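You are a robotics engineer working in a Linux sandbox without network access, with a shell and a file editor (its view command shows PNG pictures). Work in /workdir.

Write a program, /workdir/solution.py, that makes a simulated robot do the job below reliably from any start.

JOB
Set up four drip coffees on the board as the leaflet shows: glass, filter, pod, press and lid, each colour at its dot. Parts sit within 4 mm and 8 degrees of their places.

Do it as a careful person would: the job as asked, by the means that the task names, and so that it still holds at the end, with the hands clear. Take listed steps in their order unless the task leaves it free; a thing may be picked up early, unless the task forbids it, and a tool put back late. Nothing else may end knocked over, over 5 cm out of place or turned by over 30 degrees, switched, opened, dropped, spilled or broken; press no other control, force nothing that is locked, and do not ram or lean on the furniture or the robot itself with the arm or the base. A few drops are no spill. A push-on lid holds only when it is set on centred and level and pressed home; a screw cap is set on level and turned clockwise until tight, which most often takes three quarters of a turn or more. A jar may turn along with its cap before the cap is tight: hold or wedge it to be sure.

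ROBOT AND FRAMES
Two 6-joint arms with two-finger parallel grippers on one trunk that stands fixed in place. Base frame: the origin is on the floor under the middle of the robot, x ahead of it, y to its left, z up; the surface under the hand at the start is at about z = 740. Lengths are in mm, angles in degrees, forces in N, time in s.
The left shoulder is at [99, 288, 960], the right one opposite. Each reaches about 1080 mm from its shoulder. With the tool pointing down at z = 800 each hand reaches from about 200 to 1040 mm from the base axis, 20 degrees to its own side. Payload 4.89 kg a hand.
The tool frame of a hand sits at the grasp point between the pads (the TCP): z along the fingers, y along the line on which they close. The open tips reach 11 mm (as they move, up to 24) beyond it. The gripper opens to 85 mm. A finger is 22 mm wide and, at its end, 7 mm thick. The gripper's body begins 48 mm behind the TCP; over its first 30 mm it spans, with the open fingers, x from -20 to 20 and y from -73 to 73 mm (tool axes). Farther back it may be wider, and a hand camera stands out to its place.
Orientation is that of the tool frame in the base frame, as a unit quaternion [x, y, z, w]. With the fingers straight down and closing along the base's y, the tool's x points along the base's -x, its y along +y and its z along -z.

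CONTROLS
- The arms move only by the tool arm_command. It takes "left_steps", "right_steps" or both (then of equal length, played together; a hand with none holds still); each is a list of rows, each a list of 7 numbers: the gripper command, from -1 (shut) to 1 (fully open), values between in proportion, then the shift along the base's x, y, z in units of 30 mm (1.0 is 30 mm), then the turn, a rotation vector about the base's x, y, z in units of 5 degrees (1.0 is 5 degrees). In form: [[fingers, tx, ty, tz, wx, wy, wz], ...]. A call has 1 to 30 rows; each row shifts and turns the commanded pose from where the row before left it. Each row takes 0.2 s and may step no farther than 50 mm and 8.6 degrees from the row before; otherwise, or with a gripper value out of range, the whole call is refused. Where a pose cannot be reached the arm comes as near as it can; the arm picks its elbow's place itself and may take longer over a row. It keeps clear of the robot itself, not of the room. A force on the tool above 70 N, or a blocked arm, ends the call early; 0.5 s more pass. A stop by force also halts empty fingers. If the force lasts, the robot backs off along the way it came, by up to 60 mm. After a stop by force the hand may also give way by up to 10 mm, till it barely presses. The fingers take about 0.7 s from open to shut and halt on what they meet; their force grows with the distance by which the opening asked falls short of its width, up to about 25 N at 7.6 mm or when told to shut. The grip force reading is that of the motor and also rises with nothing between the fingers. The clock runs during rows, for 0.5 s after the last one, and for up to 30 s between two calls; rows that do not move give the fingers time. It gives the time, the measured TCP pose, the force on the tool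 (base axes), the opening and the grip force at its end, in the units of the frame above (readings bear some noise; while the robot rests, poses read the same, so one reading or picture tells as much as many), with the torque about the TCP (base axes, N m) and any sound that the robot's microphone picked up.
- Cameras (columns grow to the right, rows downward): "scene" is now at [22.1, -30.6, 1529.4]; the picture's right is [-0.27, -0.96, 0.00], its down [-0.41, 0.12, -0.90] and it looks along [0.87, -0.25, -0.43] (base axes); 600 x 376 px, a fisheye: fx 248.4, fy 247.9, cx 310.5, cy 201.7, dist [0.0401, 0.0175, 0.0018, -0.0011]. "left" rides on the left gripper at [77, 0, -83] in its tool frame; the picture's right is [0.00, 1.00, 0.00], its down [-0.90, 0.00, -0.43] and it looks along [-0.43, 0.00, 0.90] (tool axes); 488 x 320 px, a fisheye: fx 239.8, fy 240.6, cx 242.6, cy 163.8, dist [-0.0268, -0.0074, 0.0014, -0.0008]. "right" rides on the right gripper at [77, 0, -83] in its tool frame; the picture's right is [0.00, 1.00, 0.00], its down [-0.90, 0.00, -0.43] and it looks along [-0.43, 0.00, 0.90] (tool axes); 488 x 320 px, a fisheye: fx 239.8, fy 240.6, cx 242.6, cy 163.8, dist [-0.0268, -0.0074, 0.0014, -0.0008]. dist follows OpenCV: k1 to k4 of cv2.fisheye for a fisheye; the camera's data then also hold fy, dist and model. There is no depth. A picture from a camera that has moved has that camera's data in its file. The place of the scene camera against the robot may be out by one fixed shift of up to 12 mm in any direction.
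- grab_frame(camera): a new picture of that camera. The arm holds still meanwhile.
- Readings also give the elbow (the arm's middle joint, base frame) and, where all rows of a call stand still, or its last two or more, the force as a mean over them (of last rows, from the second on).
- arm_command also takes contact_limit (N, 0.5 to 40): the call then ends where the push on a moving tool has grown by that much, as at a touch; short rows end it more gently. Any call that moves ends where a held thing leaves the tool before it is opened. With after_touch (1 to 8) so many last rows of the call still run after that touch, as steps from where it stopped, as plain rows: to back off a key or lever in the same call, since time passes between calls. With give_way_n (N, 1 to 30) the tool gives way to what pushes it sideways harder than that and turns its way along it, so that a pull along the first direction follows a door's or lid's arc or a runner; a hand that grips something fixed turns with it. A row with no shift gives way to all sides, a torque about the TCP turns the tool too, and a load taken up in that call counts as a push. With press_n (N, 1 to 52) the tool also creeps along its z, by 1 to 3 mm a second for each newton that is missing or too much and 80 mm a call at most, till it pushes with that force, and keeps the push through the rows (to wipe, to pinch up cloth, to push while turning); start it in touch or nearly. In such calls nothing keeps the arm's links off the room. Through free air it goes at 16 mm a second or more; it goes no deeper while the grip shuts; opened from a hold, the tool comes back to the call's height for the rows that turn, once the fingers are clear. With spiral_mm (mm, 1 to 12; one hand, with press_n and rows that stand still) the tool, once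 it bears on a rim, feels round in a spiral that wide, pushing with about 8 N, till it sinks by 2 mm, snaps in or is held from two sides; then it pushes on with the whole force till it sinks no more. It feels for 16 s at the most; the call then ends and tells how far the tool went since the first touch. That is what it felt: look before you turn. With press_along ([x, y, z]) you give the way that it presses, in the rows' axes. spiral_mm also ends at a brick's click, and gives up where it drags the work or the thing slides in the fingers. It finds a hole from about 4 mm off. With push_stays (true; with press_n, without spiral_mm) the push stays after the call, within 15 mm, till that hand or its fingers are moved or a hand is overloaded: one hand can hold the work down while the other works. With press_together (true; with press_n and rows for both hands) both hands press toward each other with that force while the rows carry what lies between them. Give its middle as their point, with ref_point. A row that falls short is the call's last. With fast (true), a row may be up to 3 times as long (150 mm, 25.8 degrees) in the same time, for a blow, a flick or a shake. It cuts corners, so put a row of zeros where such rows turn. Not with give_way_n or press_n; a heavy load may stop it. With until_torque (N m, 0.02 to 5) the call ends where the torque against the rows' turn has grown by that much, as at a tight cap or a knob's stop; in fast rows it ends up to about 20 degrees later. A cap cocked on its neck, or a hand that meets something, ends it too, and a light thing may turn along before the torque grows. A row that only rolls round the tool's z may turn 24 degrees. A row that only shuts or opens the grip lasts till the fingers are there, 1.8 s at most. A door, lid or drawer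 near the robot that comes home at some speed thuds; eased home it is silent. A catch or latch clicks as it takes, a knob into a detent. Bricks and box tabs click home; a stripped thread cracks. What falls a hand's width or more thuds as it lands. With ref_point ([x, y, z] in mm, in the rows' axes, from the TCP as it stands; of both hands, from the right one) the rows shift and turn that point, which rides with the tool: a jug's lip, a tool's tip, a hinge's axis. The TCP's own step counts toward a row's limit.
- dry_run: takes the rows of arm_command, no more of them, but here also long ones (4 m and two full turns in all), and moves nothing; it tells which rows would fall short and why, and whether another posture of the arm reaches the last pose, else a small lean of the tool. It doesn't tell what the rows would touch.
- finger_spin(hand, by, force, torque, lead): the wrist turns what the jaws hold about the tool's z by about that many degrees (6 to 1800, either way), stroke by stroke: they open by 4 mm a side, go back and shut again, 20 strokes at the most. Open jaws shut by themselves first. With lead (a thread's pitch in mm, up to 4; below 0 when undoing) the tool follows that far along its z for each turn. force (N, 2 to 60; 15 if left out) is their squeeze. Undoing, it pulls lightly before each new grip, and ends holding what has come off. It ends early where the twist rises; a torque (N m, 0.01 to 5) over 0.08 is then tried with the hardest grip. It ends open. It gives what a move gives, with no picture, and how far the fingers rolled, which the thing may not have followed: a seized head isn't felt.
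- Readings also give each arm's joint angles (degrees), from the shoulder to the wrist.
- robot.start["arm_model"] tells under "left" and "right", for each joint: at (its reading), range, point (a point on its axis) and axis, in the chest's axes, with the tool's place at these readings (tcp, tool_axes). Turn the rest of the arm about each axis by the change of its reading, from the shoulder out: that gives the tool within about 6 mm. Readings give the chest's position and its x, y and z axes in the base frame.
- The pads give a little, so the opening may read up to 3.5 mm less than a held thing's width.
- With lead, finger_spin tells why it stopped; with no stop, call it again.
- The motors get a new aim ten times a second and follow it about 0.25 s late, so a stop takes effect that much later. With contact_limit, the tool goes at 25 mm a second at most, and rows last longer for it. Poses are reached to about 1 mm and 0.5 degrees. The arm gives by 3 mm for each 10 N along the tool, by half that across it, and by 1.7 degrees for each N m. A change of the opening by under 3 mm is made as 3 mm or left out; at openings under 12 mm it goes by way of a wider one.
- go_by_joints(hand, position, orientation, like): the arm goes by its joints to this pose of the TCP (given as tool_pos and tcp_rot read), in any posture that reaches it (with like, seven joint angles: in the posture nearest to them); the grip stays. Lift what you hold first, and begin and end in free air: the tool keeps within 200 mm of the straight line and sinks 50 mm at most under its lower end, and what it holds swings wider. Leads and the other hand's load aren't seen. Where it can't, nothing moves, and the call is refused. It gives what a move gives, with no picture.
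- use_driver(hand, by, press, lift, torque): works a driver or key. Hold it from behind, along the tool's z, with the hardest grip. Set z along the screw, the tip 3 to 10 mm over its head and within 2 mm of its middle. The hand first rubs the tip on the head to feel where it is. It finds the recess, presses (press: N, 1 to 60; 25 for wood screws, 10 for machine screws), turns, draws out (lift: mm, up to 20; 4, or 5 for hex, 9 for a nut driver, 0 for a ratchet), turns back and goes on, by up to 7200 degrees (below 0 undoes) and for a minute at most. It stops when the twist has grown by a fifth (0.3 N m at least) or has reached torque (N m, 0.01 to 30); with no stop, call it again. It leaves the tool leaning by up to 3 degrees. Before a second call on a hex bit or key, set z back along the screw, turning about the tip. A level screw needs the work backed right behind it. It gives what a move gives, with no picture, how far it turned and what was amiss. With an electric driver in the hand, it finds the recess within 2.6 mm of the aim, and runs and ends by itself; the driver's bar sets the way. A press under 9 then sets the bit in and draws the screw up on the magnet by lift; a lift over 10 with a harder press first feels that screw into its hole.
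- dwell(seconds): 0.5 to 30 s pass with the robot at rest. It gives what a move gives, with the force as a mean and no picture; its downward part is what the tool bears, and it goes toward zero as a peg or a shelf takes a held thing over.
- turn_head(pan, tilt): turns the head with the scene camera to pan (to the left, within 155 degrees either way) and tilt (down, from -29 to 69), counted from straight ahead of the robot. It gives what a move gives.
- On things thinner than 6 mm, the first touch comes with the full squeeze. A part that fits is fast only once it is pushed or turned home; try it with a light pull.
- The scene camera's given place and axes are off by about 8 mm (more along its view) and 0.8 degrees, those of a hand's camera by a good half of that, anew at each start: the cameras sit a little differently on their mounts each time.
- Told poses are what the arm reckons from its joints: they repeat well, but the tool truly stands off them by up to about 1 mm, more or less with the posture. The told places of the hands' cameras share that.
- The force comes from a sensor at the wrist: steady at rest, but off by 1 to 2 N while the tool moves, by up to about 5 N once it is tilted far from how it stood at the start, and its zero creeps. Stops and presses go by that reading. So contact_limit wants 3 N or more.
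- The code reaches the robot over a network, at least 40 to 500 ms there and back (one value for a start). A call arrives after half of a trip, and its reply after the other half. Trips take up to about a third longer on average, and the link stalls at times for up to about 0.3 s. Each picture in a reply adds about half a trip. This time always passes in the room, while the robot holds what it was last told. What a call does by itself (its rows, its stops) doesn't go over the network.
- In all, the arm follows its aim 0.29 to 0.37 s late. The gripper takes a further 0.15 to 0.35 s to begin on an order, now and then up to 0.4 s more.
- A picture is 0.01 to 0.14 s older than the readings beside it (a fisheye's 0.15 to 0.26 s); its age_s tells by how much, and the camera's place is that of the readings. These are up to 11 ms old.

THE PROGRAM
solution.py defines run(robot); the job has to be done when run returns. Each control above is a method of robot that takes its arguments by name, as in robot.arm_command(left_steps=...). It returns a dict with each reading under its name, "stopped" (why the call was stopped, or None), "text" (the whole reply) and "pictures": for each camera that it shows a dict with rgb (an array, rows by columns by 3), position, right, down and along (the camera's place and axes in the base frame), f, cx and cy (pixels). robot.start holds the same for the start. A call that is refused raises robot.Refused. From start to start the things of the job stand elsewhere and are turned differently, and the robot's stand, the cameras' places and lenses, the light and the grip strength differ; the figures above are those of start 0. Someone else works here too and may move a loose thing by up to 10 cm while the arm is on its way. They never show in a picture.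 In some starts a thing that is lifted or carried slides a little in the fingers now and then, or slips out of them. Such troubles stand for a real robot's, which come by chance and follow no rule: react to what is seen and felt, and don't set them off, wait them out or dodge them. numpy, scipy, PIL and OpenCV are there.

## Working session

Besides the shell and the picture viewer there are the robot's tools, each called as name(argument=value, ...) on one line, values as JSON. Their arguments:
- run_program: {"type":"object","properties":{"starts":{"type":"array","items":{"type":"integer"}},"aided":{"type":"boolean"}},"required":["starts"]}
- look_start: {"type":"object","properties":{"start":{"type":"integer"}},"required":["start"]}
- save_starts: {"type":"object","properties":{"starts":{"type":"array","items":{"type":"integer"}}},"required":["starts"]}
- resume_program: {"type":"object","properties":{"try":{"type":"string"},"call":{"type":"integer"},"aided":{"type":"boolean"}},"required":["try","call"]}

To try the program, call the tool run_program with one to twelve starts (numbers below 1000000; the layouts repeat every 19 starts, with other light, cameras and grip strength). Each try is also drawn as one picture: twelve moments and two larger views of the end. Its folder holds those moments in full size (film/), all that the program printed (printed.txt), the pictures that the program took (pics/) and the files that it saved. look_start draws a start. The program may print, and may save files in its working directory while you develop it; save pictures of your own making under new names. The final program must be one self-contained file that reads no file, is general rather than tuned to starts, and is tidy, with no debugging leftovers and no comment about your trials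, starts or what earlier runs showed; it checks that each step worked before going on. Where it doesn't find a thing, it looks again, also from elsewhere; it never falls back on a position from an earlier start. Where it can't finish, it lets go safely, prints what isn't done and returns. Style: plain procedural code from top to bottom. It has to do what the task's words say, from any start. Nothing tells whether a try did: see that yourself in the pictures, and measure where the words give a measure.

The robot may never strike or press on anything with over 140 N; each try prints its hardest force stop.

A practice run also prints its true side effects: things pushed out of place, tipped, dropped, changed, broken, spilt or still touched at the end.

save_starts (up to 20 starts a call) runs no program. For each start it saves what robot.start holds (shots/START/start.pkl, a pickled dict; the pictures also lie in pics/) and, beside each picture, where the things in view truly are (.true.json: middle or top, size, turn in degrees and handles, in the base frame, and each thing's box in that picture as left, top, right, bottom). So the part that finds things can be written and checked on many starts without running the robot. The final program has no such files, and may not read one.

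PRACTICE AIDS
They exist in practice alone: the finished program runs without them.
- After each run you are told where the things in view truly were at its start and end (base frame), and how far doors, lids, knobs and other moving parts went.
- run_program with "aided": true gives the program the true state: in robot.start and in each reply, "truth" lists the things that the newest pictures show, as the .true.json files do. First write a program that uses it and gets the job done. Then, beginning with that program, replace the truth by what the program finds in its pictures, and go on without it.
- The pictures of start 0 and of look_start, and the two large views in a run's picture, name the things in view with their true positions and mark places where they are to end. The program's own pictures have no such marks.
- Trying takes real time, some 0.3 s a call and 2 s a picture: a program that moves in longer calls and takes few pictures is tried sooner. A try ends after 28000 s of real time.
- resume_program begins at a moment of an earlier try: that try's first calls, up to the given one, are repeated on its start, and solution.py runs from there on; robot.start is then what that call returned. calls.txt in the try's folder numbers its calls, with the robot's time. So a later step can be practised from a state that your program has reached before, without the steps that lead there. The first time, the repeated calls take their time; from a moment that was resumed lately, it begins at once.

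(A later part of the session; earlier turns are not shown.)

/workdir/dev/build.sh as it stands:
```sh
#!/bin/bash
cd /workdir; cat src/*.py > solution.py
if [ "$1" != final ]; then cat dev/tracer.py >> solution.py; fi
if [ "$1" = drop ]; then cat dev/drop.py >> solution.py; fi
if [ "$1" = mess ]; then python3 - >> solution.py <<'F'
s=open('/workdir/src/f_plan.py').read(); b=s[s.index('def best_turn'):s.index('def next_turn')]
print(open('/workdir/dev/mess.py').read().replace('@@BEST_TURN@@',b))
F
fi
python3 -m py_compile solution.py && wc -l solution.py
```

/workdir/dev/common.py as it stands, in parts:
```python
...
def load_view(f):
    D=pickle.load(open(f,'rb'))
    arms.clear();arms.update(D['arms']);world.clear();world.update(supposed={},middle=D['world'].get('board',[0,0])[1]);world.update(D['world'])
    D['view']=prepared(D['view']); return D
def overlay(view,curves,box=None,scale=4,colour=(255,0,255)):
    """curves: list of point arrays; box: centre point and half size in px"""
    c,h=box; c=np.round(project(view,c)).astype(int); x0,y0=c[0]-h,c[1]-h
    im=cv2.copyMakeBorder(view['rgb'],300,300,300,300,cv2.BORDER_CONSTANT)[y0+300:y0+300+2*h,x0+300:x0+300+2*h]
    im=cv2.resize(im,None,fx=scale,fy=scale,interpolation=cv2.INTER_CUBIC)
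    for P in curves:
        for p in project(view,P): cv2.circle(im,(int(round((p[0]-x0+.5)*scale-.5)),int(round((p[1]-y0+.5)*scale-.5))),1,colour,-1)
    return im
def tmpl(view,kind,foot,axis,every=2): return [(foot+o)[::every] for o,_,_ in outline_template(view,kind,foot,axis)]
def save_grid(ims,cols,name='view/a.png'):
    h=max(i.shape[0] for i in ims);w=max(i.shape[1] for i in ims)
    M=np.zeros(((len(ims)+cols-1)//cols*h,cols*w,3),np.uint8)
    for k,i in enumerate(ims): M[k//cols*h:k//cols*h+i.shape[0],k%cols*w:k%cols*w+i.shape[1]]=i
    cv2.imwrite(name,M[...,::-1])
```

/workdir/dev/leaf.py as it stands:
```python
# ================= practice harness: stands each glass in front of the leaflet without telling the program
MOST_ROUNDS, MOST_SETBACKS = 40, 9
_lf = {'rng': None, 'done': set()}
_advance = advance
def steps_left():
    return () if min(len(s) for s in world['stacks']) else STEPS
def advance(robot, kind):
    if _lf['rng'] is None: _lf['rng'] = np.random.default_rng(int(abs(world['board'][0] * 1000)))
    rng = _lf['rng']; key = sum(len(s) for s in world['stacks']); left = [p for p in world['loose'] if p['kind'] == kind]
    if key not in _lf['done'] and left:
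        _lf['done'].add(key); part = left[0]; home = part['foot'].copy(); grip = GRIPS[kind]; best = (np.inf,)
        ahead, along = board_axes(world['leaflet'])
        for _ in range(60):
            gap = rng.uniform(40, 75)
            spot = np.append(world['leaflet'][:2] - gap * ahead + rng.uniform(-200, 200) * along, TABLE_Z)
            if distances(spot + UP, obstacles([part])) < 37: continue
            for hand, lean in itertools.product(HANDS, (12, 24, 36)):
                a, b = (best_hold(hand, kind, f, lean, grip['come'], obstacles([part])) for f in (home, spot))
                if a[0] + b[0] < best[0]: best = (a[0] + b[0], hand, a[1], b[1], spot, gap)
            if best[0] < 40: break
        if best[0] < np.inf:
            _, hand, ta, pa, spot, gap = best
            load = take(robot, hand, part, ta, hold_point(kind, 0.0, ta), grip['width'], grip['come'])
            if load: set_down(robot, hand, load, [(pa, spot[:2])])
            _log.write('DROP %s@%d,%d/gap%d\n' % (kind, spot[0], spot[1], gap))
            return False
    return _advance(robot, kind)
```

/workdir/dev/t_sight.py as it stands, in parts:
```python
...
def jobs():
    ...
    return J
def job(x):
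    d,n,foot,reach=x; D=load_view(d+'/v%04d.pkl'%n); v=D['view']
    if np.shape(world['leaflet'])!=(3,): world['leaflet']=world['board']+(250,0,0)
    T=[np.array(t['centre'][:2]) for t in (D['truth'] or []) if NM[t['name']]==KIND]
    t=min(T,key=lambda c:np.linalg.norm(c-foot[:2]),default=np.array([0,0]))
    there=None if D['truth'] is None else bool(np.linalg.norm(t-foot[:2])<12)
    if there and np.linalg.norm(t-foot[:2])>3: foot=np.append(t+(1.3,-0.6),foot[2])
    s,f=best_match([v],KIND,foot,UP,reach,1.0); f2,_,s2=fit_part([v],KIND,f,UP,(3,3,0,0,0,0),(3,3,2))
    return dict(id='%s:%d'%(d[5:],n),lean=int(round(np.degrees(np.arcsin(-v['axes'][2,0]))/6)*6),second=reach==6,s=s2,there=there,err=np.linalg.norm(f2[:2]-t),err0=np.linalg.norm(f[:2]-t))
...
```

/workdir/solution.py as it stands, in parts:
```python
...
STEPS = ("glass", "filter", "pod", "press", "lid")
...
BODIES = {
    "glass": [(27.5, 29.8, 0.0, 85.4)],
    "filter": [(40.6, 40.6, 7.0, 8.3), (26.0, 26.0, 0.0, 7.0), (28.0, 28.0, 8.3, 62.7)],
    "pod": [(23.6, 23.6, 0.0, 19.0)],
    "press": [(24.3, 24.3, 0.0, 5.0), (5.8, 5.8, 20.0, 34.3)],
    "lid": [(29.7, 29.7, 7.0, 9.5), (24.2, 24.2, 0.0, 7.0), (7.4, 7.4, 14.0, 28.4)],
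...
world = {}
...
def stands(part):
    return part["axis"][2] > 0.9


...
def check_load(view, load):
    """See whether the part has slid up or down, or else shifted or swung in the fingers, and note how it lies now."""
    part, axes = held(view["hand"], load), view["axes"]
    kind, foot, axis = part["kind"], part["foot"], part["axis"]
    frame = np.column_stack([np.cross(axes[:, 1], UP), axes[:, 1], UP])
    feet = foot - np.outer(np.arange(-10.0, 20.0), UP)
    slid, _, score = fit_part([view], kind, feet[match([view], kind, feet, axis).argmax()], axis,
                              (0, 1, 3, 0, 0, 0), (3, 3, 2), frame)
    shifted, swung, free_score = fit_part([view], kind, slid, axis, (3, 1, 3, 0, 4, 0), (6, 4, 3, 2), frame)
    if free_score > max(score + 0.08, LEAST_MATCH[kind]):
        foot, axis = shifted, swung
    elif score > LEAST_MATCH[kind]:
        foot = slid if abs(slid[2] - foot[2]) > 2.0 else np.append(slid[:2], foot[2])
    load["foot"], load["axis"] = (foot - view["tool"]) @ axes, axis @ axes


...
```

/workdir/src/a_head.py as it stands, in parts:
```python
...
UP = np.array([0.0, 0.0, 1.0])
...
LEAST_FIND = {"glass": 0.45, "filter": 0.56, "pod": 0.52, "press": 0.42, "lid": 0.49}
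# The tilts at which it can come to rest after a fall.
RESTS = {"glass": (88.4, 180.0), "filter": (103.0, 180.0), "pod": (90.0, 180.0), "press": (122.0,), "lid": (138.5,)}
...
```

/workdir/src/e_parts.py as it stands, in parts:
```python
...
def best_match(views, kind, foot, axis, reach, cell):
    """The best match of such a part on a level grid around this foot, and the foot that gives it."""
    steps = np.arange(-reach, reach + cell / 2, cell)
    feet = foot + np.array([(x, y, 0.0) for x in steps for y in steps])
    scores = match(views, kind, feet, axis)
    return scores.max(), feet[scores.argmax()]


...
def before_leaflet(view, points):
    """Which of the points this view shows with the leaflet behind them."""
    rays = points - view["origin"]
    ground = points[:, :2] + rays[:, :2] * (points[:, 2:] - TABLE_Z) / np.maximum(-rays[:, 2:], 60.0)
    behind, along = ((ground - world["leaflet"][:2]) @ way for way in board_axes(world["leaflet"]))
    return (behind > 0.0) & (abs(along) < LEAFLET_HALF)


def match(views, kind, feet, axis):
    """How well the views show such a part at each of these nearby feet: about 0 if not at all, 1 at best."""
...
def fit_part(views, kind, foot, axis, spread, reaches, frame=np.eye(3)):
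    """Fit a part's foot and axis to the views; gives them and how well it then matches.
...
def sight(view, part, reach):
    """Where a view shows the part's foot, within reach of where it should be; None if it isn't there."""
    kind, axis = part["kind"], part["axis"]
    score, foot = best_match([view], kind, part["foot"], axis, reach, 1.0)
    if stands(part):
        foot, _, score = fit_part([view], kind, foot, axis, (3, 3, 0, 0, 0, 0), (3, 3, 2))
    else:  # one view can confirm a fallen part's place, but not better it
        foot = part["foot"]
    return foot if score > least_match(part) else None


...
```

```bash
cd /workdir && python3 - <<'F'
s=open('dev/leaf.py').read()
s=s.replace("MOST_ROUNDS, MOST_SETBACKS = 40, 9","MOST_ROUNDS, MOST_SETBACKS = 80, 16")
s=s.replace("def steps_left():\n    return () if min(len(s) for s in world['stacks']) else STEPS\n","")
s=s.replace("if key not in _lf['done'] and left:","if key not in _lf['done'] and left and key in (0, 1, 2, 3, 5, 7, 17, 19) and stands(left[0]):")
s=s.replace("gap = rng.uniform(40, 75)","gap = rng.uniform(10, 45) + BODIES[kind][0][1]").replace("< 37: continue","< BODIES[kind][0][1] + 7: continue")
s=s.replace("(12, 24, 36)","(12, 24, grip['lean'])")
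open('dev/leaf.py','w').write(s)
F
dev/build.sh && cat dev/leaf.py >> solution.py && python3 -m py_compile solution.py
```

```text
1686 solution.py
```

run_program(starts=[171,181,191,188], aided=true)

```text
start 171: the program ran to its end; ended at 1501 s after 889 calls; force stops 0; side effects: none; picture: runs/023_start171/film.png
truly, at the start (base frame, mm): coffee glass middle [882.0, 275.0, 783.0], turned 144.0 degrees; drip filter middle [861.0, -234.0, 771.0], turned -81.0 degrees; coffee pod middle [843.0, 485.0, 749.0], turned -130.0 degrees; filter press middle [607.0, 85.0, 756.0], turned 148.0 degrees; filter lid middle [613.0, -355.0, 754.0], turned -68.0 degrees; coffee glass middle [870.0, -136.0, 783.0], turned -85.0 degrees; drip filter middle [721.0, 338.0, 771.0], turned -80.0 degrees; coffee pod middle [596.0, 392.0, 749.0], turned -109.0 degrees; filter press middle [604.0, 6.0, 756.0], turned -170.0 degrees; filter lid middle [709.0, -308.0, 754.0], turned 175.0 degrees; coffee glass middle [973.0, 445.0, 783.0], turned 47.0 degrees; drip filter middle [807.0, -346.0, 771.0], turned -96.0 degrees; coffee pod middle [578.0, 306.0, 749.0], turned 110.0 degrees; filter press middle [595.0, -61.0, 756.0], turned -90.0 degrees; filter lid middle [887.0, 72.0, 754.0], turned -180.0 degrees; coffee glass middle [971.0, -368.0, 783.0], turned -93.0 degrees
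truly, at the end (base frame, mm): coffee glass middle [752.0, 198.0, 801.0], turned 144.0 degrees; drip filter middle [754.0, 198.0, 867.0], turned -51.0 degrees; filter lid middle [754.0, 198.0, 906.0], turned -24.0 degrees; coffee glass middle [753.0, 1.0, 801.0], turned -92.0 degrees; drip filter middle [753.0, 100.0, 867.0], turned -66.0 degrees; filter lid middle [754.0, 99.0, 906.0], turned -146.0 degrees; coffee glass middle [753.0, 99.0, 801.0], turned 18.0 degrees; drip filter middle [753.0, 1.0, 867.0], turned -73.0 degrees; filter lid middle [752.0, 2.0, 906.0], turned -150.0 degrees; coffee glass middle [753.0, -97.0, 801.0], turned -71.0 degrees; drip filter middle [754.0, -98.0, 867.0], turned -133.0 degrees; filter lid middle [754.0, -98.0, 906.0], turned 35.0 degrees

start 181: the program ran to its end; ended at 1293 s after 759 calls; force stops 0; side effects: none; picture: runs/023_start181/film.png
truly, at the start (base frame, mm): coffee glass middle [883.0, 281.0, 783.0], turned 170.0 degrees; drip filter middle [726.0, -243.0, 771.0], turned -180.0 degrees; coffee pod middle [644.0, 460.0, 749.0], turned 53.0 degrees; filter press middle [617.0, 107.0, 756.0], turned -166.0 degrees; filter lid middle [615.0, -358.0, 754.0], turned -83.0 degrees; coffee glass middle [863.0, -178.0, 783.0], turned 55.0 degrees; drip filter middle [783.0, 368.0, 771.0], turned 173.0 degrees; coffee pod middle [557.0, 398.0, 749.0], turned -166.0 degrees; filter press middle [587.0, 31.0, 756.0], turned -102.0 degrees; filter lid middle [614.0, -263.0, 754.0], turned -103.0 degrees; coffee glass middle [969.0, 448.0, 783.0], turned 165.0 degrees; drip filter middle [773.0, -357.0, 771.0], turned -59.0 degrees; coffee pod middle [618.0, 318.0, 749.0], turned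 173.0 degrees; filter press middle [623.0, -61.0, 756.0], turned 18.0 degrees; filter lid middle [892.0, 123.0, 754.0], turned -92.0 degrees; coffee glass middle [900.0, -289.0, 783.0], turned 142.0 degrees
truly, at the end (base frame, mm): coffee glass middle [754.0, 98.0, 801.0], turned 173.0 degrees; drip filter middle [753.0, 197.0, 867.0], turned -141.0 degrees; filter lid middle [754.0, 197.0, 906.0], turned -38.0 degrees; coffee glass middle [753.0, 1.0, 801.0], turned 62.0 degrees; drip filter middle [754.0, 99.0, 867.0], turned 153.0 degrees; filter lid middle [755.0, 100.0, 906.0], turned -65.0 degrees; coffee glass middle [753.0, 196.0, 801.0], turned 150.0 degrees; drip filter middle [755.0, 1.0, 867.0], turned -36.0 degrees; filter lid middle [754.0, 1.0, 906.0], turned -92.0 degrees; coffee glass middle [753.0, -98.0, 801.0], turned 164.0 degrees; drip filter middle [753.0, -99.0, 867.0], turned 159.0 degrees; filter lid middle [754.0, -99.0, 906.0], turned 91.0 degrees

start 191: the program ran to its end; ended at 1246 s after 769 calls; force stops 0; side effects: none; picture: runs/023_start191/film.png
truly, at the start (base frame, mm): coffee glass middle [930.0, 212.0, 783.0], turned 148.0 degrees; drip filter middle [781.0, -294.0, 771.0], turned -68.0 degrees; coffee pod middle [730.0, 398.0, 749.0], turned 115.0 degrees; filter press middle [659.0, 48.0, 756.0], turned -96.0 degrees; filter lid middle [711.0, -413.0, 754.0], turned -64.0 degrees; coffee glass middle [921.0, -230.0, 783.0], turned -61.0 degrees; drip filter middle [744.0, 284.0, 771.0], turned -91.0 degrees; coffee pod middle [635.0, 321.0, 749.0], turned 81.0 degrees; filter press middle [641.0, -35.0, 756.0], turned -91.0 degrees; filter lid middle [655.0, -289.0, 754.0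], turned -106.0 degrees; coffee glass middle [914.0, 438.0, 783.0], turned 16.0 degrees; drip filter middle [900.0, -478.0, 771.0], turned -118.0 degrees; coffee pod middle [651.0, 225.0, 749.0], turned 63.0 degrees; filter press middle [676.0, -114.0, 756.0], turned -66.0 degrees; filter lid middle [914.0, 83.0, 754.0], turned 133.0 degrees; coffee glass middle [979.0, -341.0, 783.0], turned -150.0 degrees
truly, at the end (base frame, mm): coffee glass middle [804.0, 147.0, 801.0], turned 132.0 degrees; drip filter middle [803.0, 148.0, 867.0], turned -46.0 degrees; filter lid middle [804.0, 149.0, 906.0], turned -27.0 degrees; coffee glass middle [803.0, -147.0, 801.0], turned -25.0 degrees; drip filter middle [803.0, 50.0, 867.0], turned -68.0 degrees; filter lid middle [804.0, 50.0, 906.0], turned -76.0 degrees; coffee glass middle [803.0, 49.0, 801.0], turned 2.0 degrees; drip filter middle [804.0, -49.0, 867.0], turned -73.0 degrees; filter lid middle [803.0, -48.0, 906.0], turned -174.0 degrees; coffee glass middle [803.0, -49.0, 801.0], turned -120.0 degrees; drip filter middle [804.0, -147.0, 867.0], turned -120.0 degrees; filter lid middle [805.0, -147.0, 906.0], turned 47.0 degrees

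start 188: the program ran to its end; ended at 1379 s after 755 calls; force stops 0; side effects: none; picture: runs/023_start188/film.png
truly, at the start (base frame, mm): coffee glass middle [874.0, 126.0, 783.0], turned -87.0 degrees; drip filter middle [706.0, -389.0, 771.0], turned 104.0 degrees; coffee pod middle [599.0, 348.0, 749.0], turned -92.0 degrees; filter press middle [611.0, -55.0, 756.0], turned 61.0 degrees; filter lid middle [601.0, -518.0, 754.0], turned -76.0 degrees; coffee glass middle [819.0, -365.0, 783.0], turned -140.0 degrees; drip filter middle [733.0, 191.0, 771.0], turned -85.0 degrees; coffee pod middle [626.0, 257.0, 749.0], turned -173.0 degrees; filter press middle [595.0, -128.0, 756.0], turned -90.0 degrees; filter lid middle [606.0, -431.0, 754.0], turned -179.0 degrees; coffee glass middle [857.0, 251.0, 783.0], turned 37.0 degrees; drip filter middle [748.0, -518.0, 771.0], turned -72.0 degrees; coffee pod middle [641.0, 145.0, 749.0], turned -97.0 degrees; filter press middle [584.0, -214.0, 756.0], turned 45.0 degrees; filter lid middle [920.0, -2.0, 754.0], turned 82.0 degrees; coffee glass middle [860.0, -465.0, 783.0], turned -4.0 degrees
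truly, at the end (base frame, mm): coffee glass middle [753.0, 47.0, 801.0], turned -73.0 degrees; drip filter middle [754.0, 47.0, 867.0], turned 134.0 degrees; filter lid middle [754.0, 47.0, 906.0], turned -31.0 degrees; coffee glass middle [754.0, -148.0, 801.0], turned -110.0 degrees; drip filter middle [754.0, -50.0, 867.0], turned -70.0 degrees; filter lid middle [755.0, -51.0, 906.0], turned -112.0 degrees; coffee glass middle [753.0, -51.0, 801.0], turned 7.0 degrees; drip filter middle [754.0, -147.0, 867.0], turned -13.0 degrees; filter lid middle [753.0, -148.0, 906.0], turned 104.0 degrees; coffee glass middle [754.0, -247.0, 801.0], turned 33.0 degrees; drip filter middle [753.0, -248.0, 867.0], turned 99.0 degrees; filter lid middle [754.0, -248.0, 906.0], turned 58.0 degrees
```

```bash
cd /workdir && W=1500 python3 dev/summ.py runs/023_* | tr -d '\n' | sed 's/023_/\n023_/g; s/  DROP/ D/g; s/, surv//g'; echo; for d in runs/023_*; do grep -o "next_carry[^>]*> {cost:[0-9.]* hand:.* take:yl([^)]*)" $d/log.txt | sed 's/.*kind:\([a-z]\)[a-z]* .*take:yl([^,]*,\([^.]*\).*/\1\2/' | tr '\n' ' '; echo; done
```

```text
023_start171 END clock 1501 cpu 165 stacks [5, 5, 5, 5] lowers 28 |  D glass@950,-133/gap50 #50, ex#74:glass 0@950,-133 s0.66,  D glass@951,127/gap56 #107, ex#131:glass 0@950,127 s0.46, fail take glass #138, ex#162:glass 0@950,127 s0.47, fail take glass #169, ex#193:glass 0@950,126 s0.47, fail take glass #200, ex#224:glass 0@950,127 s0.46, fail take glass #231, ex#255:glass 0@950,127 s0.48,  D glass@944,-88/gap57 #288, ex#312:glass 0@943,-87 s0.69,  D glass@951,-35/gap51 #345, ex#371:glass 0@952,-34 s0.58,  D filter@942,-4/gap61 #423, ex#451:filter 0@943,-3 s0.93,  D filter@947,-139/gap53 #507, ex#533:filter 0@947,-138 s0.95,  D lid@931,-18/gap72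 #737, ex#764:lid 0@932,-17 s0.94,  D lid@954,-48/gap48 #819, ex#847:lid 0@954,-47 s0.93
023_start181 END clock 1293 cpu 116 stacks [5, 5, 5, 5] lowers 27 | fail take glass #42,  D glass@973,180/gap51 #42, ex#67:glass 0@890,194 s0.64,  D glass@963,-147/gap66 #102, ex#127:glass 0@965,-147 s0.54,  D glass@972,-83/gap56 #160, ex#185:glass 0@973,-82 s0.53,  D glass@969,-149/gap60 #218, ex#243:glass 0@970,-148 s0.53,  D filter@974,-63/gap53 #295, ex#321:filter 0@976,-63 s0.92,  D filter@963,-72/gap65 #373, ex#401:filter 0@968,-75 s0.94,  D lid@968,-105/gap60 #608, ex#636:lid 0@969,-105 s0.94,  D lid@961,127/gap64 #691, ex#718:lid 0@961,128 s0.94
023_start188 END clock 1379 cpu 115 stacks [5, 5, 5, 5] lowers 28 |  D glass@945,-96/gap74 #50, ex#74:glass 0@945,-95 s0.70,  D glass@976,-288/gap46 #106, ex#130:glass 0@977,-288 s0.63,  D glass@956,-154/gap63 #162, ex#188:glass 0@957,-155 s0.59,  D glass@950,-310/gap73 #221, ex#245:glass 0@950,-309 s0.62,  D filter@938,-339/gap85 #296, ex#322:filter 0@939,-339 s0.91,  D filter@960,-389/gap64 #375, ex#401:filter 0@963,-390 s0.92,  D lid@972,-218/gap49 #606, ex#633:lid 0@973,-216 s0.90,  D lid@946,-152/gap73 #687, ex#714:lid 0@947,-149 s0.94
023_start191 END clock 1246 cpu 108 stacks [5, 5, 5, 5] lowers 28 |  D glass@1006,129/gap49 #52, ex#74:glass 0@1006,129 s0.53,  D glass@1004,53/gap42 #106, ex#130:glass 0@1006,52 s0.56, fail take glass #156,  D glass@956,-181/gap64 #156, ex#182:glass 0@864,-283 s0.74, fail take glass #219,  D glass@957,-162/gap65 #219, ex#245:glass 0@864,-283 s0.71,  D filter@983,119/gap71 #298, ex#325:filter 0@984,118 s0.94,  D filter@967,-149/gap57 #377, ex#404:filter 0@968,-146 s0.90,  D lid@977,-132/gap48 #619, ex#646:lid 0@980,-128 s0.93,  D lid@963,-198/gap55 #701, ex#728:lid 0@965,-196 s0.92
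g24 g24 g24 g24 g24 g24 g24 g30 f18 f30 f6 f18 p0 p0 p0 p0 p0 p0 p0 p0 l18 l24 l12 l24 
g18 g24 g30 g24 f18 f30 f6 f24 p0 p0 p0 p0 p0 p0 p0 p0 l18 l24 l18 l18 
g24 g18 g24 g12 f24 f12 f6 f18 p6 p0 p0 p0 p0 p0 p0 p0 l24 l18 l6 l18 
g30 g36 g18 g0 f24 f30 f6 f24 p6 p0 p0 p0 p0 p0 p0 p0 l24 l24 l18 l24 
```

```bash
cd /workdir && cat > /tmp/v.py <<'F'
exec(open('/workdir/dev/common.py').read())
import re
ims=[]
for d,ns,f in (('171',(134,137,130),(950,127)),('191',(211,214,216,218),(864,-283))):
    L=open('runs/023_start%s/log.txt'%d).read()
    for n in ns:
        if not os.path.exists('runs/023_start%s/v%04d.pkl'%(d,n)): print('no',n); continue
        D=load_view('runs/023_start%s/v%04d.pkl'%(d,n)); v=D['view']; foot=np.append(f,740.)
        s,g=best_match([v],'glass',foot,UP,6,1.0); f2,_,s2=fit_part([v],'glass',g,UP,(3,3,0,0,0,0),(3,3,2)); print(d,n,D['caller'],'lean %.0f'%np.degrees(np.arcsin(-v['axes'][2,0])),round(s,2),g,round(s2,2),f2.round(1),'at truth %.2f'%match([v],'glass',foot[None],UP)[0],world['leaflet'].round(2))
        h=int(75*240/np.linalg.norm(v['origin']-foot-40*UP)); P=np.concatenate(tmpl(v,'glass',f2,UP,1)); b=before_leaflet(v,P)
        im=overlay(v,[P[~b][::3]],(foot+45*UP,h),2)
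        ims.append(cv2.resize(im,(330,330),interpolation=cv2.INTER_AREA))
save_grid(ims,4)
F
python3 /tmp/v.py
```

```text
171 134 take lean 24 0.58 [950. 126. 740.] 0.59 [950.5 126.3 740. ] at truth 0.56 [ 1.00417e+03 -1.96400e+01 -3.00000e-02]
171 137 take lean 24 0.44 [951. 126. 740.] 0.38 [952.4 127.  740. ] at truth 0.43 [ 1.00417e+03 -1.96400e+01 -3.00000e-02]
171 130 look_closely lean 30 0.54 [950. 127. 740.] 0.5 [950.6 127.  740. ] at truth 0.54 [ 1.00417e+03 -1.96400e+01 -3.00000e-02]
191 211 take lean 24 0.89 [ 864. -284.  740.] 0.9 [ 864.1 -283.7  740. ] at truth 0.88 [ 1.04003e+03 -1.49700e+01 -1.10000e-01]
191 214 take lean 24 0.6 [ 869. -283.  740.] 0.61 [ 868.6 -283.4  740. ] at truth 0.38 [ 1.04003e+03 -1.49700e+01 -1.10000e-01]
191 216 take lean 24 0.68 [ 864. -281.  740.] 0.59 [ 863.2 -281.4  740. ] at truth 0.38 [ 1.04003e+03 -1.49700e+01 -1.10000e-01]
191 218 take lean 24 0.58 [ 869. -280.  740.] 0.58 [ 868.3 -280.1  740. ] at truth 0.43 [ 1.04003e+03 -1.49700e+01 -1.10000e-01]
```

View /workdir/view/a.png

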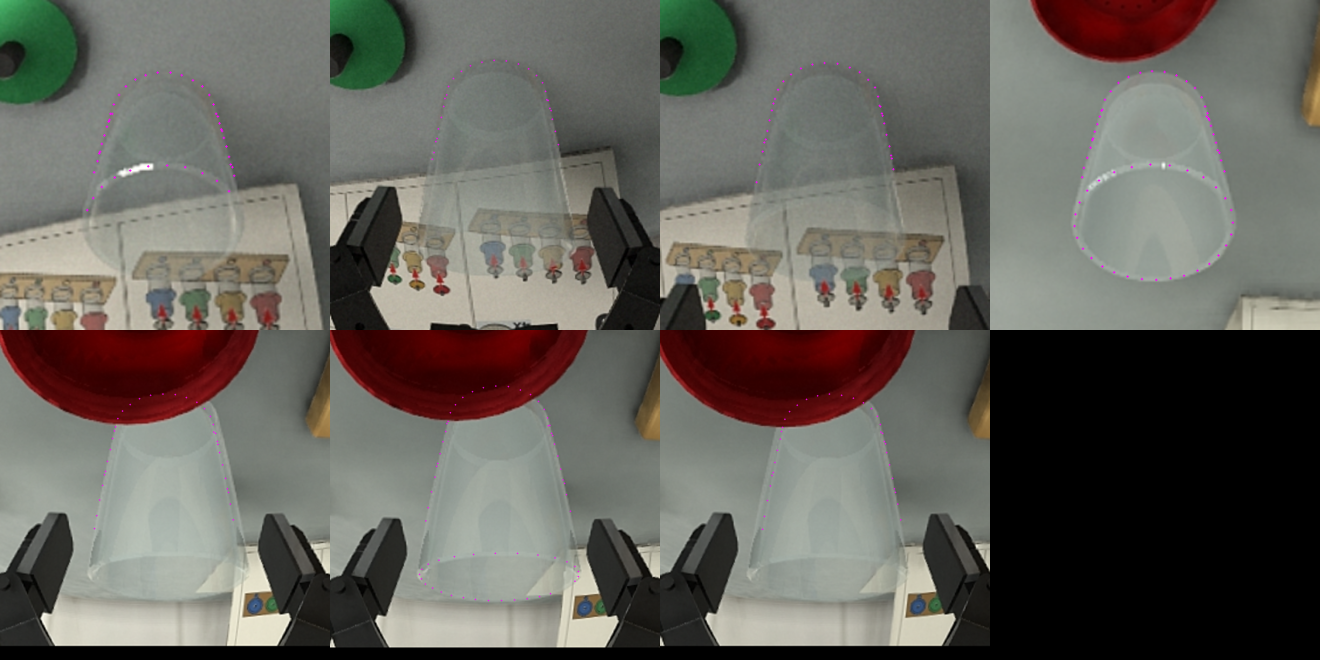

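```bash
cd /workdir && cat > dev/t_low.py <<'F'
src=open('/workdir/dev/t_sight.py').read(); exec(src[:src.index('def job(x)')])
def job(x):
    d,n,foot,reach=x; D=load_view(d+'/v%04d.pkl'%n); v=D['view']
    if v['origin'][2]-foot[2]>135 or np.shape(world['leaflet'])!=(3,) or not D['truth']: return
    t=min([np.array(t['centre'][:2]) for t in D['truth'] if 'glass' in t['name']],key=lambda c:np.linalg.norm(c-foot[:2]))
    if np.linalg.norm(t-foot[:2])>15: return
    foot=np.append(t,foot[2]); y=v['axes'][:,1]; x=np.cross(y,UP)
    return [best_match([v],'glass',foot+o,UP,6,1.0)[0] for o in (0,25*y,-25*y,30*x,70*y+20*x,-70*y+20*x)]
R=np.array([r for r in Pool(2).map(job,jobs(),8) if r]); print(len(R))
print(np.percentile(R,[0,10,50,90,100],axis=0).round(2))
F
OMP_NUM_THREADS=1 python3 dev/t_low.py; grep -h "identify ((view[0-9]* \(view[0-9]*\)\?) (glass)\|identify ((view[0-9]*) (glass)" runs/01[1-9]*/log.txt runs/023*/log.txt -H | grep "score:0.[34]" | sed 's/.log.txt.*foot:/ /; s/colour.*//; s/runs.//' | cut -c1-110
```

```text
104
[[ 0.42 -0.05 -0.04  0.02  0.11  0.05]
 [ 0.53 -0.02  0.01  0.18  0.14  0.11]
 [ 0.69  0.04  0.06  0.34  0.25  0.22]
 [ 0.88  0.16  0.19  0.43  0.31  0.32]
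 [ 0.96  0.25  0.23  0.5   0.66  0.49]]
011_start127 [904.8,-377.2,767.5] axis:[0.861,-0.507,0.028] score:0.48 
014_start154 [996.8,245.1,767.5] axis:[0.988,-0.152,0.028] score:0.44 
014_start154 [1015.7,215.9,767.5] axis:[0.185,0.982,0.028] score:0.47 
016_start141 [650.2,-716.9,767.5] axis:[0.998,-0.059,0.028] score:0.36 
016_start141 [920.8,20.0,767.5] axis:[0.166,-0.986,0.028] score:0.40 
016_start141 [851.6,58.7,767.5] axis:[0.869,-0.495,0.028] score:0.44 
016_start159 [357.8,763.4,767.5] axis:[0.872,0.488,0.028] score:0.36 
017_start159 [508.2,389.1,767.5] axis:[-0.227,-0.973,0.028] score:0.40 
017_start159 [487.4,311.1,825.4] axis:[0.000,0.000,-1.000] score:0.34 
017_start159 [445.7,168.7,767.5] axis:[0.019,-0.999,0.028] score:0.35 
017_start159 [480.3,304.8,825.4] axis:[0.000,0.000,-1.000] score:0.34 
017_start159 [488.4,304.5,767.5] axis:[0.211,0.977,0.028] score:0.44 
017_start159 [485.8,313.4,825.4] axis:[0.000,0.000,-1.000] score:0.44 
017_start159 [508.8,389.8,767.5] axis:[-0.204,-0.979,0.028] score:0.43 
017_start159 [485.6,311.2,825.4] axis:[0.000,0.000,-1.000] score:0.38 
023_start171 [950.1,127.0,740.0] axis:[0.000,0.000,1.000] score:0.46 
023_start171 [950.0,127.1,740.0] axis:[0.000,0.000,1.000] score:0.47 
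023_start171 [950.0,126.9,740.0] axis:[0.000,0.000,1.000] score:0.47 
023_start171 [950.1,127.0,740.0] axis:[0.000,0.000,1.000] score:0.46 
023_start171 [950.0,127.0,740.0] axis:[0.000,0.000,1.000] score:0.48 
```

```bash
cd /workdir && sed -i "s/foot+o,UP,6,1.0/foot+o,UP,2,1.0/; s/    return \[best_match/    if os.environ.get('MASK'): v=without(v,blocks_of([p for p in known_parts() if np.linalg.norm(p['foot']-foot)<150]))\n    return [best_match/" dev/t_low.py && OMP_NUM_THREADS=1 python3 dev/t_low.py; MASK=1 OMP_NUM_THREADS=1 python3 dev/t_low.py
```

```text
104
[[ 0.42 -0.13 -0.08 -0.05 -0.22 -0.18]
 [ 0.53 -0.04 -0.04  0.1  -0.1  -0.07]
 [ 0.68  0.01  0.02  0.2   0.04  0.05]
 [ 0.88  0.1   0.11  0.31  0.24  0.24]
 [ 0.96  0.2   0.19  0.41  0.64  0.4 ]]
104
[[ 0.42 -0.13 -0.07 -0.05 -0.22 -0.2 ]
 [ 0.53 -0.04 -0.03  0.1  -0.09 -0.07]
 [ 0.69  0.01  0.02  0.2   0.03  0.03]
 [ 0.91  0.1   0.11  0.31  0.25  0.2 ]
 [ 0.96  0.2   0.19  0.41  0.59  0.33]]
```

```bash
cd /workdir && python3 - <<'F'
p='src/e_parts.py'; s=open(p).read()
old='''    kind, axis = part["kind"], part["axis"]
    score, foot = best_match([view], kind, part["foot"], axis, reach, 1.0)
'''
new='''    kind, foot, axis = part["kind"], part["foot"], part["axis"]
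    if kind == "glass" and stands(part) and view["origin"][2] - foot[2] < LOW_EYE:
        return foot if best_match([view], kind, foot, axis, 2.0, 1.0)[0] > LOW_EYE_MATCH else None
    score, foot = best_match([view], kind, foot, axis, reach, 1.0)
'''
assert s.count(old)==1; open(p,'w').write(s.replace(old,new))
p='src/a_head.py'; s=open(p).read()
old='''# The tilts at which it can'''
new='''# From under this height a camera can confirm an upright glass's place, but not better it; the match that it needs.
LOW_EYE, LOW_EYE_MATCH = 135.0, 0.35
# The tilts at which a part can'''
assert s.count(old)==1; open(p,'w').write(s.replace(old,new))
s=open('dev/leaf.py').read()
s=s.replace("def advance(robot, kind):","def steps_left():\n    return () if min(len(s) for s in world['stacks']) else STEPS\ndef advance(robot, kind):").replace("80, 16","40, 9")
open('dev/leaf_glass.py','w').write(s)
F
dev/build.sh && awk 'length>120' src/*.py && cat dev/leaf_glass.py >> solution.py && python3 -m py_compile solution.py
```

```text
1690 solution.py
```

run_program(starts=[171,191,172,162], aided=true)

```text
start 171: the program ran to its end; ended at 596 s after 354 calls; force stops 0; side effects: none; picture: runs/024_start171/film.png
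truly, at the start (base frame, mm): coffee glass middle [882.0, 275.0, 783.0], turned 144.0 degrees; drip filter middle [861.0, -234.0, 771.0], turned -81.0 degrees; coffee pod middle [843.0, 485.0, 749.0], turned -130.0 degrees; filter press middle [607.0, 85.0, 756.0], turned 148.0 degrees; filter lid middle [613.0, -355.0, 754.0], turned -68.0 degrees; coffee glass middle [870.0, -136.0, 783.0], turned -85.0 degrees; drip filter middle [721.0, 338.0, 771.0], turned -80.0 degrees; coffee pod middle [596.0, 392.0, 749.0], turned -109.0 degrees; filter press middle [604.0, 6.0, 756.0], turned -170.0 degrees; filter lid middle [709.0, -308.0, 754.0], turned 175.0 degrees; coffee glass middle [973.0, 445.0, 783.0], turned 47.0 degrees; drip filter middle [807.0, -346.0, 771.0], turned -96.0 degrees; coffee pod middle [578.0, 306.0, 749.0], turned 110.0 degrees; filter press middle [595.0, -61.0, 756.0], turned -90.0 degrees; filter lid middle [887.0, 72.0, 754.0], turned -180.0 degrees; coffee glass middle [971.0, -368.0, 783.0], turned -93.0 degrees
truly, at the end (base frame, mm): coffee glass middle [753.0, 197.0, 801.0], turned 125.0 degrees; drip filter middle [861.0, -234.0, 771.0], turned -81.0 degrees; coffee pod middle [843.0, 485.0, 749.0], turned -130.0 degrees; filter press middle [607.0, 85.0, 756.0], turned 148.0 degrees; filter lid middle [613.0, -355.0, 754.0], turned -68.0 degrees; coffee glass middle [753.0, 1.0, 801.0], turned -113.0 degrees; drip filter middle [721.0, 338.0, 771.0], turned -80.0 degrees; coffee pod middle [596.0, 392.0, 749.0], turned -109.0 degrees; filter press middle [604.0, 6.0, 756.0], turned -170.0 degrees; filter lid middle [709.0, -308.0, 754.0], turned 175.0 degrees; coffee glass middle [752.0, 99.0, 801.0], turned 34.0 degrees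; drip filter middle [807.0, -346.0, 771.0], turned -96.0 degrees; coffee pod middle [578.0, 306.0, 749.0], turned 110.0 degrees; filter press middle [595.0, -61.0, 756.0], turned -90.0 degrees; filter lid middle [887.0, 72.0, 754.0], turned -180.0 degrees; coffee glass middle [753.0, -97.0, 801.0], turned -78.0 degrees
Not done at ring 1 from the right: filter, pod, press, lid
Not done at ring 2 from the right: filter, pod, press, lid
Not done at ring 3 from the right: filter, pod, press, lid
Not done at ring 4 from the right: filter, pod, press, lid

start 191: the program ran to its end; ended at 447 s after 279 calls; force stops 0; side effects: none; picture: runs/024_start191/film.png
truly, at the start (base frame, mm): coffee glass middle [930.0, 212.0, 783.0], turned 148.0 degrees; drip filter middle [781.0, -294.0, 771.0], turned -68.0 degrees; coffee pod middle [730.0, 398.0, 749.0], turned 115.0 degrees; filter press middle [659.0, 48.0, 756.0], turned -96.0 degrees; filter lid middle [711.0, -413.0, 754.0], turned -64.0 degrees; coffee glass middle [921.0, -230.0, 783.0], turned -61.0 degrees; drip filter middle [744.0, 284.0, 771.0], turned -91.0 degrees; coffee pod middle [635.0, 321.0, 749.0], turned 81.0 degrees; filter press middle [641.0, -35.0, 756.0], turned -91.0 degrees; filter lid middle [655.0, -289.0, 754.0], turned -106.0 degrees; coffee glass middle [914.0, 438.0, 783.0], turned 16.0 degrees; drip filter middle [900.0, -478.0, 771.0], turned -118.0 degrees; coffee pod middle [651.0, 225.0, 749.0], turned 63.0 degrees; filter press middle [676.0, -114.0, 756.0], turned -66.0 degrees; filter lid middle [914.0, 83.0, 754.0], turned 133.0 degrees; coffee glass middle [979.0, -341.0, 783.0], turned -150.0 degrees
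truly, at the end (base frame, mm): coffee glass middle [803.0, 147.0, 801.0], turned 132.0 degrees; drip filter middle [781.0, -294.0, 771.0], turned -68.0 degrees; coffee pod middle [730.0, 398.0, 749.0], turned 115.0 degrees; filter press middle [659.0, 48.0, 756.0], turned -96.0 degrees; filter lid middle [711.0, -413.0, 754.0], turned -64.0 degrees; coffee glass middle [802.0, -146.0, 801.0], turned -54.0 degrees; drip filter middle [744.0, 284.0, 771.0], turned -91.0 degrees; coffee pod middle [635.0, 321.0, 749.0], turned 81.0 degrees; filter press middle [641.0, -35.0, 756.0], turned -91.0 degrees; filter lid middle [655.0, -289.0, 754.0], turned -106.0 degrees; coffee glass middle [802.0, 48.0, 801.0], turned -6.0 degrees; drip filter middle [900.0, -478.0, 771.0], turned -118.0 degrees; coffee pod middle [651.0, 225.0, 749.0], turned 63.0 degrees; filter press middle [676.0, -114.0, 756.0], turned -66.0 degrees; filter lid middle [914.0, 83.0, 754.0], turned 133.0 degrees; coffee glass middle [802.0, -49.0, 801.0], turned -120.0 degrees
Not done at ring 1 from the right: filter, pod, press, lid
Not done at ring 2 from the right: filter, pod, press, lid
Not done at ring 3 from the right: filter, pod, press, lid
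Not done at ring 4 from the right: filter, pod, press, lid

start 172: the program ran to its end; ended at 479 s after 278 calls; force stops 0; side effects: none; picture: runs/024_start172/film.png
truly, at the start (base frame, mm): coffee glass middle [930.0, 212.0, 783.0], turned 148.0 degrees; drip filter middle [781.0, -294.0, 771.0], turned -68.0 degrees; coffee pod middle [730.0, 398.0, 749.0], turned 115.0 degrees; filter press middle [659.0, 48.0, 756.0], turned -96.0 degrees; filter lid middle [711.0, -413.0, 754.0], turned -64.0 degrees; coffee glass middle [921.0, -230.0, 783.0], turned -61.0 degrees; drip filter middle [744.0, 284.0, 771.0], turned -91.0 degrees; coffee pod middle [635.0, 321.0, 749.0], turned 81.0 degrees; filter press middle [641.0, -35.0, 756.0], turned -91.0 degrees; filter lid middle [655.0, -289.0, 754.0], turned -106.0 degrees; coffee glass middle [914.0, 438.0, 783.0], turned 16.0 degrees; drip filter middle [900.0, -478.0, 771.0], turned -118.0 degrees; coffee pod middle [651.0, 225.0, 749.0], turned 63.0 degrees; filter press middle [676.0, -114.0, 756.0], turned -66.0 degrees; filter lid middle [914.0, 83.0, 754.0], turned 133.0 degrees; coffee glass middle [979.0, -341.0, 783.0], turned -150.0 degrees
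truly, at the end (base frame, mm): coffee glass middle [804.0, 48.0, 801.0], turned 148.0 degrees; drip filter middle [781.0, -294.0, 771.0], turned -68.0 degrees; coffee pod middle [730.0, 398.0, 749.0], turned 115.0 degrees; filter press middle [659.0, 48.0, 756.0], turned -96.0 degrees; filter lid middle [711.0, -413.0, 754.0], turned -64.0 degrees; coffee glass middle [803.0, -49.0, 801.0], turned 0.0 degrees; drip filter middle [744.0, 284.0, 771.0], turned -91.0 degrees; coffee pod middle [635.0, 321.0, 749.0], turned 81.0 degrees; filter press middle [641.0, -35.0, 756.0], turned -91.0 degrees; filter lid middle [655.0, -289.0, 754.0], turned -106.0 degrees; coffee glass middle [803.0, 147.0, 801.0], turned -6.0 degrees; drip filter middle [900.0, -478.0, 771.0], turned -118.0 degrees; coffee pod middle [651.0, 225.0, 749.0], turned 63.0 degrees; filter press middle [676.0, -114.0, 756.0], turned -66.0 degrees; filter lid middle [914.0, 83.0, 754.0], turned 133.0 degrees; coffee glass middle [803.0, -147.0, 801.0], turned -144.0 degrees
Not done at ring 1 from the right: filter, pod, press, lid
Not done at ring 2 from the right: filter, pod, press, lid
Not done at ring 3 from the right: filter, pod, press, lid
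Not done at ring 4 from the right: filter, pod, press, lid

start 162: the program ran to its end; ended at 707 s after 321 calls; force stops 0; side effects: none; picture: runs/024_start162/film.png
truly, at the start (base frame, mm): coffee glass middle [883.0, 281.0, 783.0], turned 170.0 degrees; drip filter middle [726.0, -243.0, 771.0], turned -180.0 degrees; coffee pod middle [644.0, 460.0, 749.0], turned 53.0 degrees; filter press middle [617.0, 107.0, 756.0], turned -166.0 degrees; filter lid middle [615.0, -358.0, 754.0], turned -83.0 degrees; coffee glass middle [863.0, -178.0, 783.0], turned 55.0 degrees; drip filter middle [783.0, 368.0, 771.0], turned 173.0 degrees; coffee pod middle [557.0, 398.0, 749.0], turned -166.0 degrees; filter press middle [587.0, 31.0, 756.0], turned -102.0 degrees; filter lid middle [614.0, -263.0, 754.0], turned -103.0 degrees; coffee glass middle [969.0, 448.0, 783.0], turned 165.0 degrees; drip filter middle [773.0, -357.0, 771.0], turned -59.0 degrees; coffee pod middle [618.0, 318.0, 749.0], turned 173.0 degrees; filter press middle [623.0, -61.0, 756.0], turned 18.0 degrees; filter lid middle [892.0, 123.0, 754.0], turned -92.0 degrees; coffee glass middle [900.0, -289.0, 783.0], turned 142.0 degrees
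truly, at the end (base frame, mm): coffee glass middle [753.0, 197.0, 801.0], turned 179.0 degrees; drip filter middle [726.0, -243.0, 771.0], turned -180.0 degrees; coffee pod middle [644.0, 460.0, 749.0], turned 53.0 degrees; filter press middle [617.0, 107.0, 756.0], turned -166.0 degrees; filter lid middle [615.0, -358.0, 754.0], turned -83.0 degrees; coffee glass middle [753.0, 1.0, 801.0], turned 62.0 degrees; drip filter middle [783.0, 368.0, 771.0], turned 173.0 degrees; coffee pod middle [557.0, 398.0, 749.0], turned -166.0 degrees; filter press middle [587.0, 31.0, 756.0], turned -102.0 degrees; filter lid middle [614.0, -263.0, 754.0], turned -103.0 degrees; coffee glass middle [754.0, 99.0, 801.0], turned 150.0 degrees; drip filter middle [773.0, -357.0, 771.0], turned -59.0 degrees; coffee pod middle [618.0, 318.0, 749.0], turned 173.0 degrees; filter press middle [623.0, -61.0, 756.0], turned 18.0 degrees; filter lid middle [892.0, 123.0, 754.0], turned -92.0 degrees; coffee glass middle [753.0, -98.0, 801.0], turned 167.0 degrees
Not done at ring 1 from the right: filter, pod, press, lid
Not done at ring 2 from the right: filter, pod, press, lid
Not done at ring 3 from the right: filter, pod, press, lid
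Not done at ring 4 from the right: filter, pod, press, lid
```

```bash
cd /workdir && dev/build.sh final && W=1500 python3 dev/summ.py runs/024_* | tr -d '\n' | sed 's/024_/\n024_/g; s/  DROP/ D/g; s/, surv//g'; echo; for d in runs/024_*; do grep -o "next_carry[^>]*> {cost:[0-9.]* hand:.* take:yl([^)]*)" $d/log.txt | sed 's/.*kind:\([a-z]\)[a-z]* .*take:yl([^,]*,\([^.]*\).*/\1\2/' | tr '\n' ' '; echo; done
```

```text
1608 solution.py

024_start162 END clock 707 cpu 73 stacks [1, 1, 1, 1] lowers 8 | ex#63:glass 0@900,-288 s0.50,  D glass@957,108/gap67 #80, ex#106:glass 0@956,108 s0.53,  D glass@979,-44/gap47 #139, ex#164:glass 0@978,-44 s0.60,  D glass@963,-106/gap65 #197, ex#222:glass 0@964,-106 s0.62,  D glass@973,-42/gap53 #255, ex#281:glass 0@973,-41 s0.63
024_start171 END clock 596 cpu 73 stacks [1, 1, 1, 1] lowers 9 |  D glass@951,109/gap56 #50, ex#76:glass 0@951,109 s0.54,  D glass@937,140/gap70 #110, ex#134:glass 0@936,141 s0.52,   SLIP put glass #142, fail put glass #143, ex#170:glass 88@950,173 s0.58,  D glass@946,-6/gap58 #205, ex#232:glass 0@946,-5 s0.62, T(glass -28>54 c48), ex#270:glass 0@847,352 s0.60,  D glass@962,54/gap43 #286, ex#312:glass 0@962,55 s0.47
024_start172 END clock 478 cpu 55 stacks [1, 1, 1, 1] lowers 7 | fail take glass #42,  D glass@1008,88/gap43 #42, ex#65:glass 0@974,462 s0.82,  D glass@995,163/gap64 #99, ex#121:glass 0@995,164 s0.78,  D glass@949,-169/gap72 #154, ex#178:glass 0@948,-169 s0.79,  D glass@988,77/gap61 #212, ex#238:glass 0@989,77 s0.75
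024_start191 END clock 447 cpu 66 stacks [1, 1, 1, 1] lowers 7 |  D glass@1002,168/gap57 #50, ex#72:glass 88@996,163 s0.42!, ex#74:glass 0@1001,167 s0.49,  D glass@977,-92/gap53 #107, ex#133:glass 0@976,-91 s0.57, fail take glass #159,  D glass@1003,69/gap45 #159, ex#183:glass 0@992,223 s0.57,  D glass@979,-171/gap42 #216, ex#240:glass 0@979,-170 s0.74
g24 g30 g24 g30 
g24 g18 g18 g30 g30 
g18 g30 g18 g30 
g24 g30 g24 g24 
```

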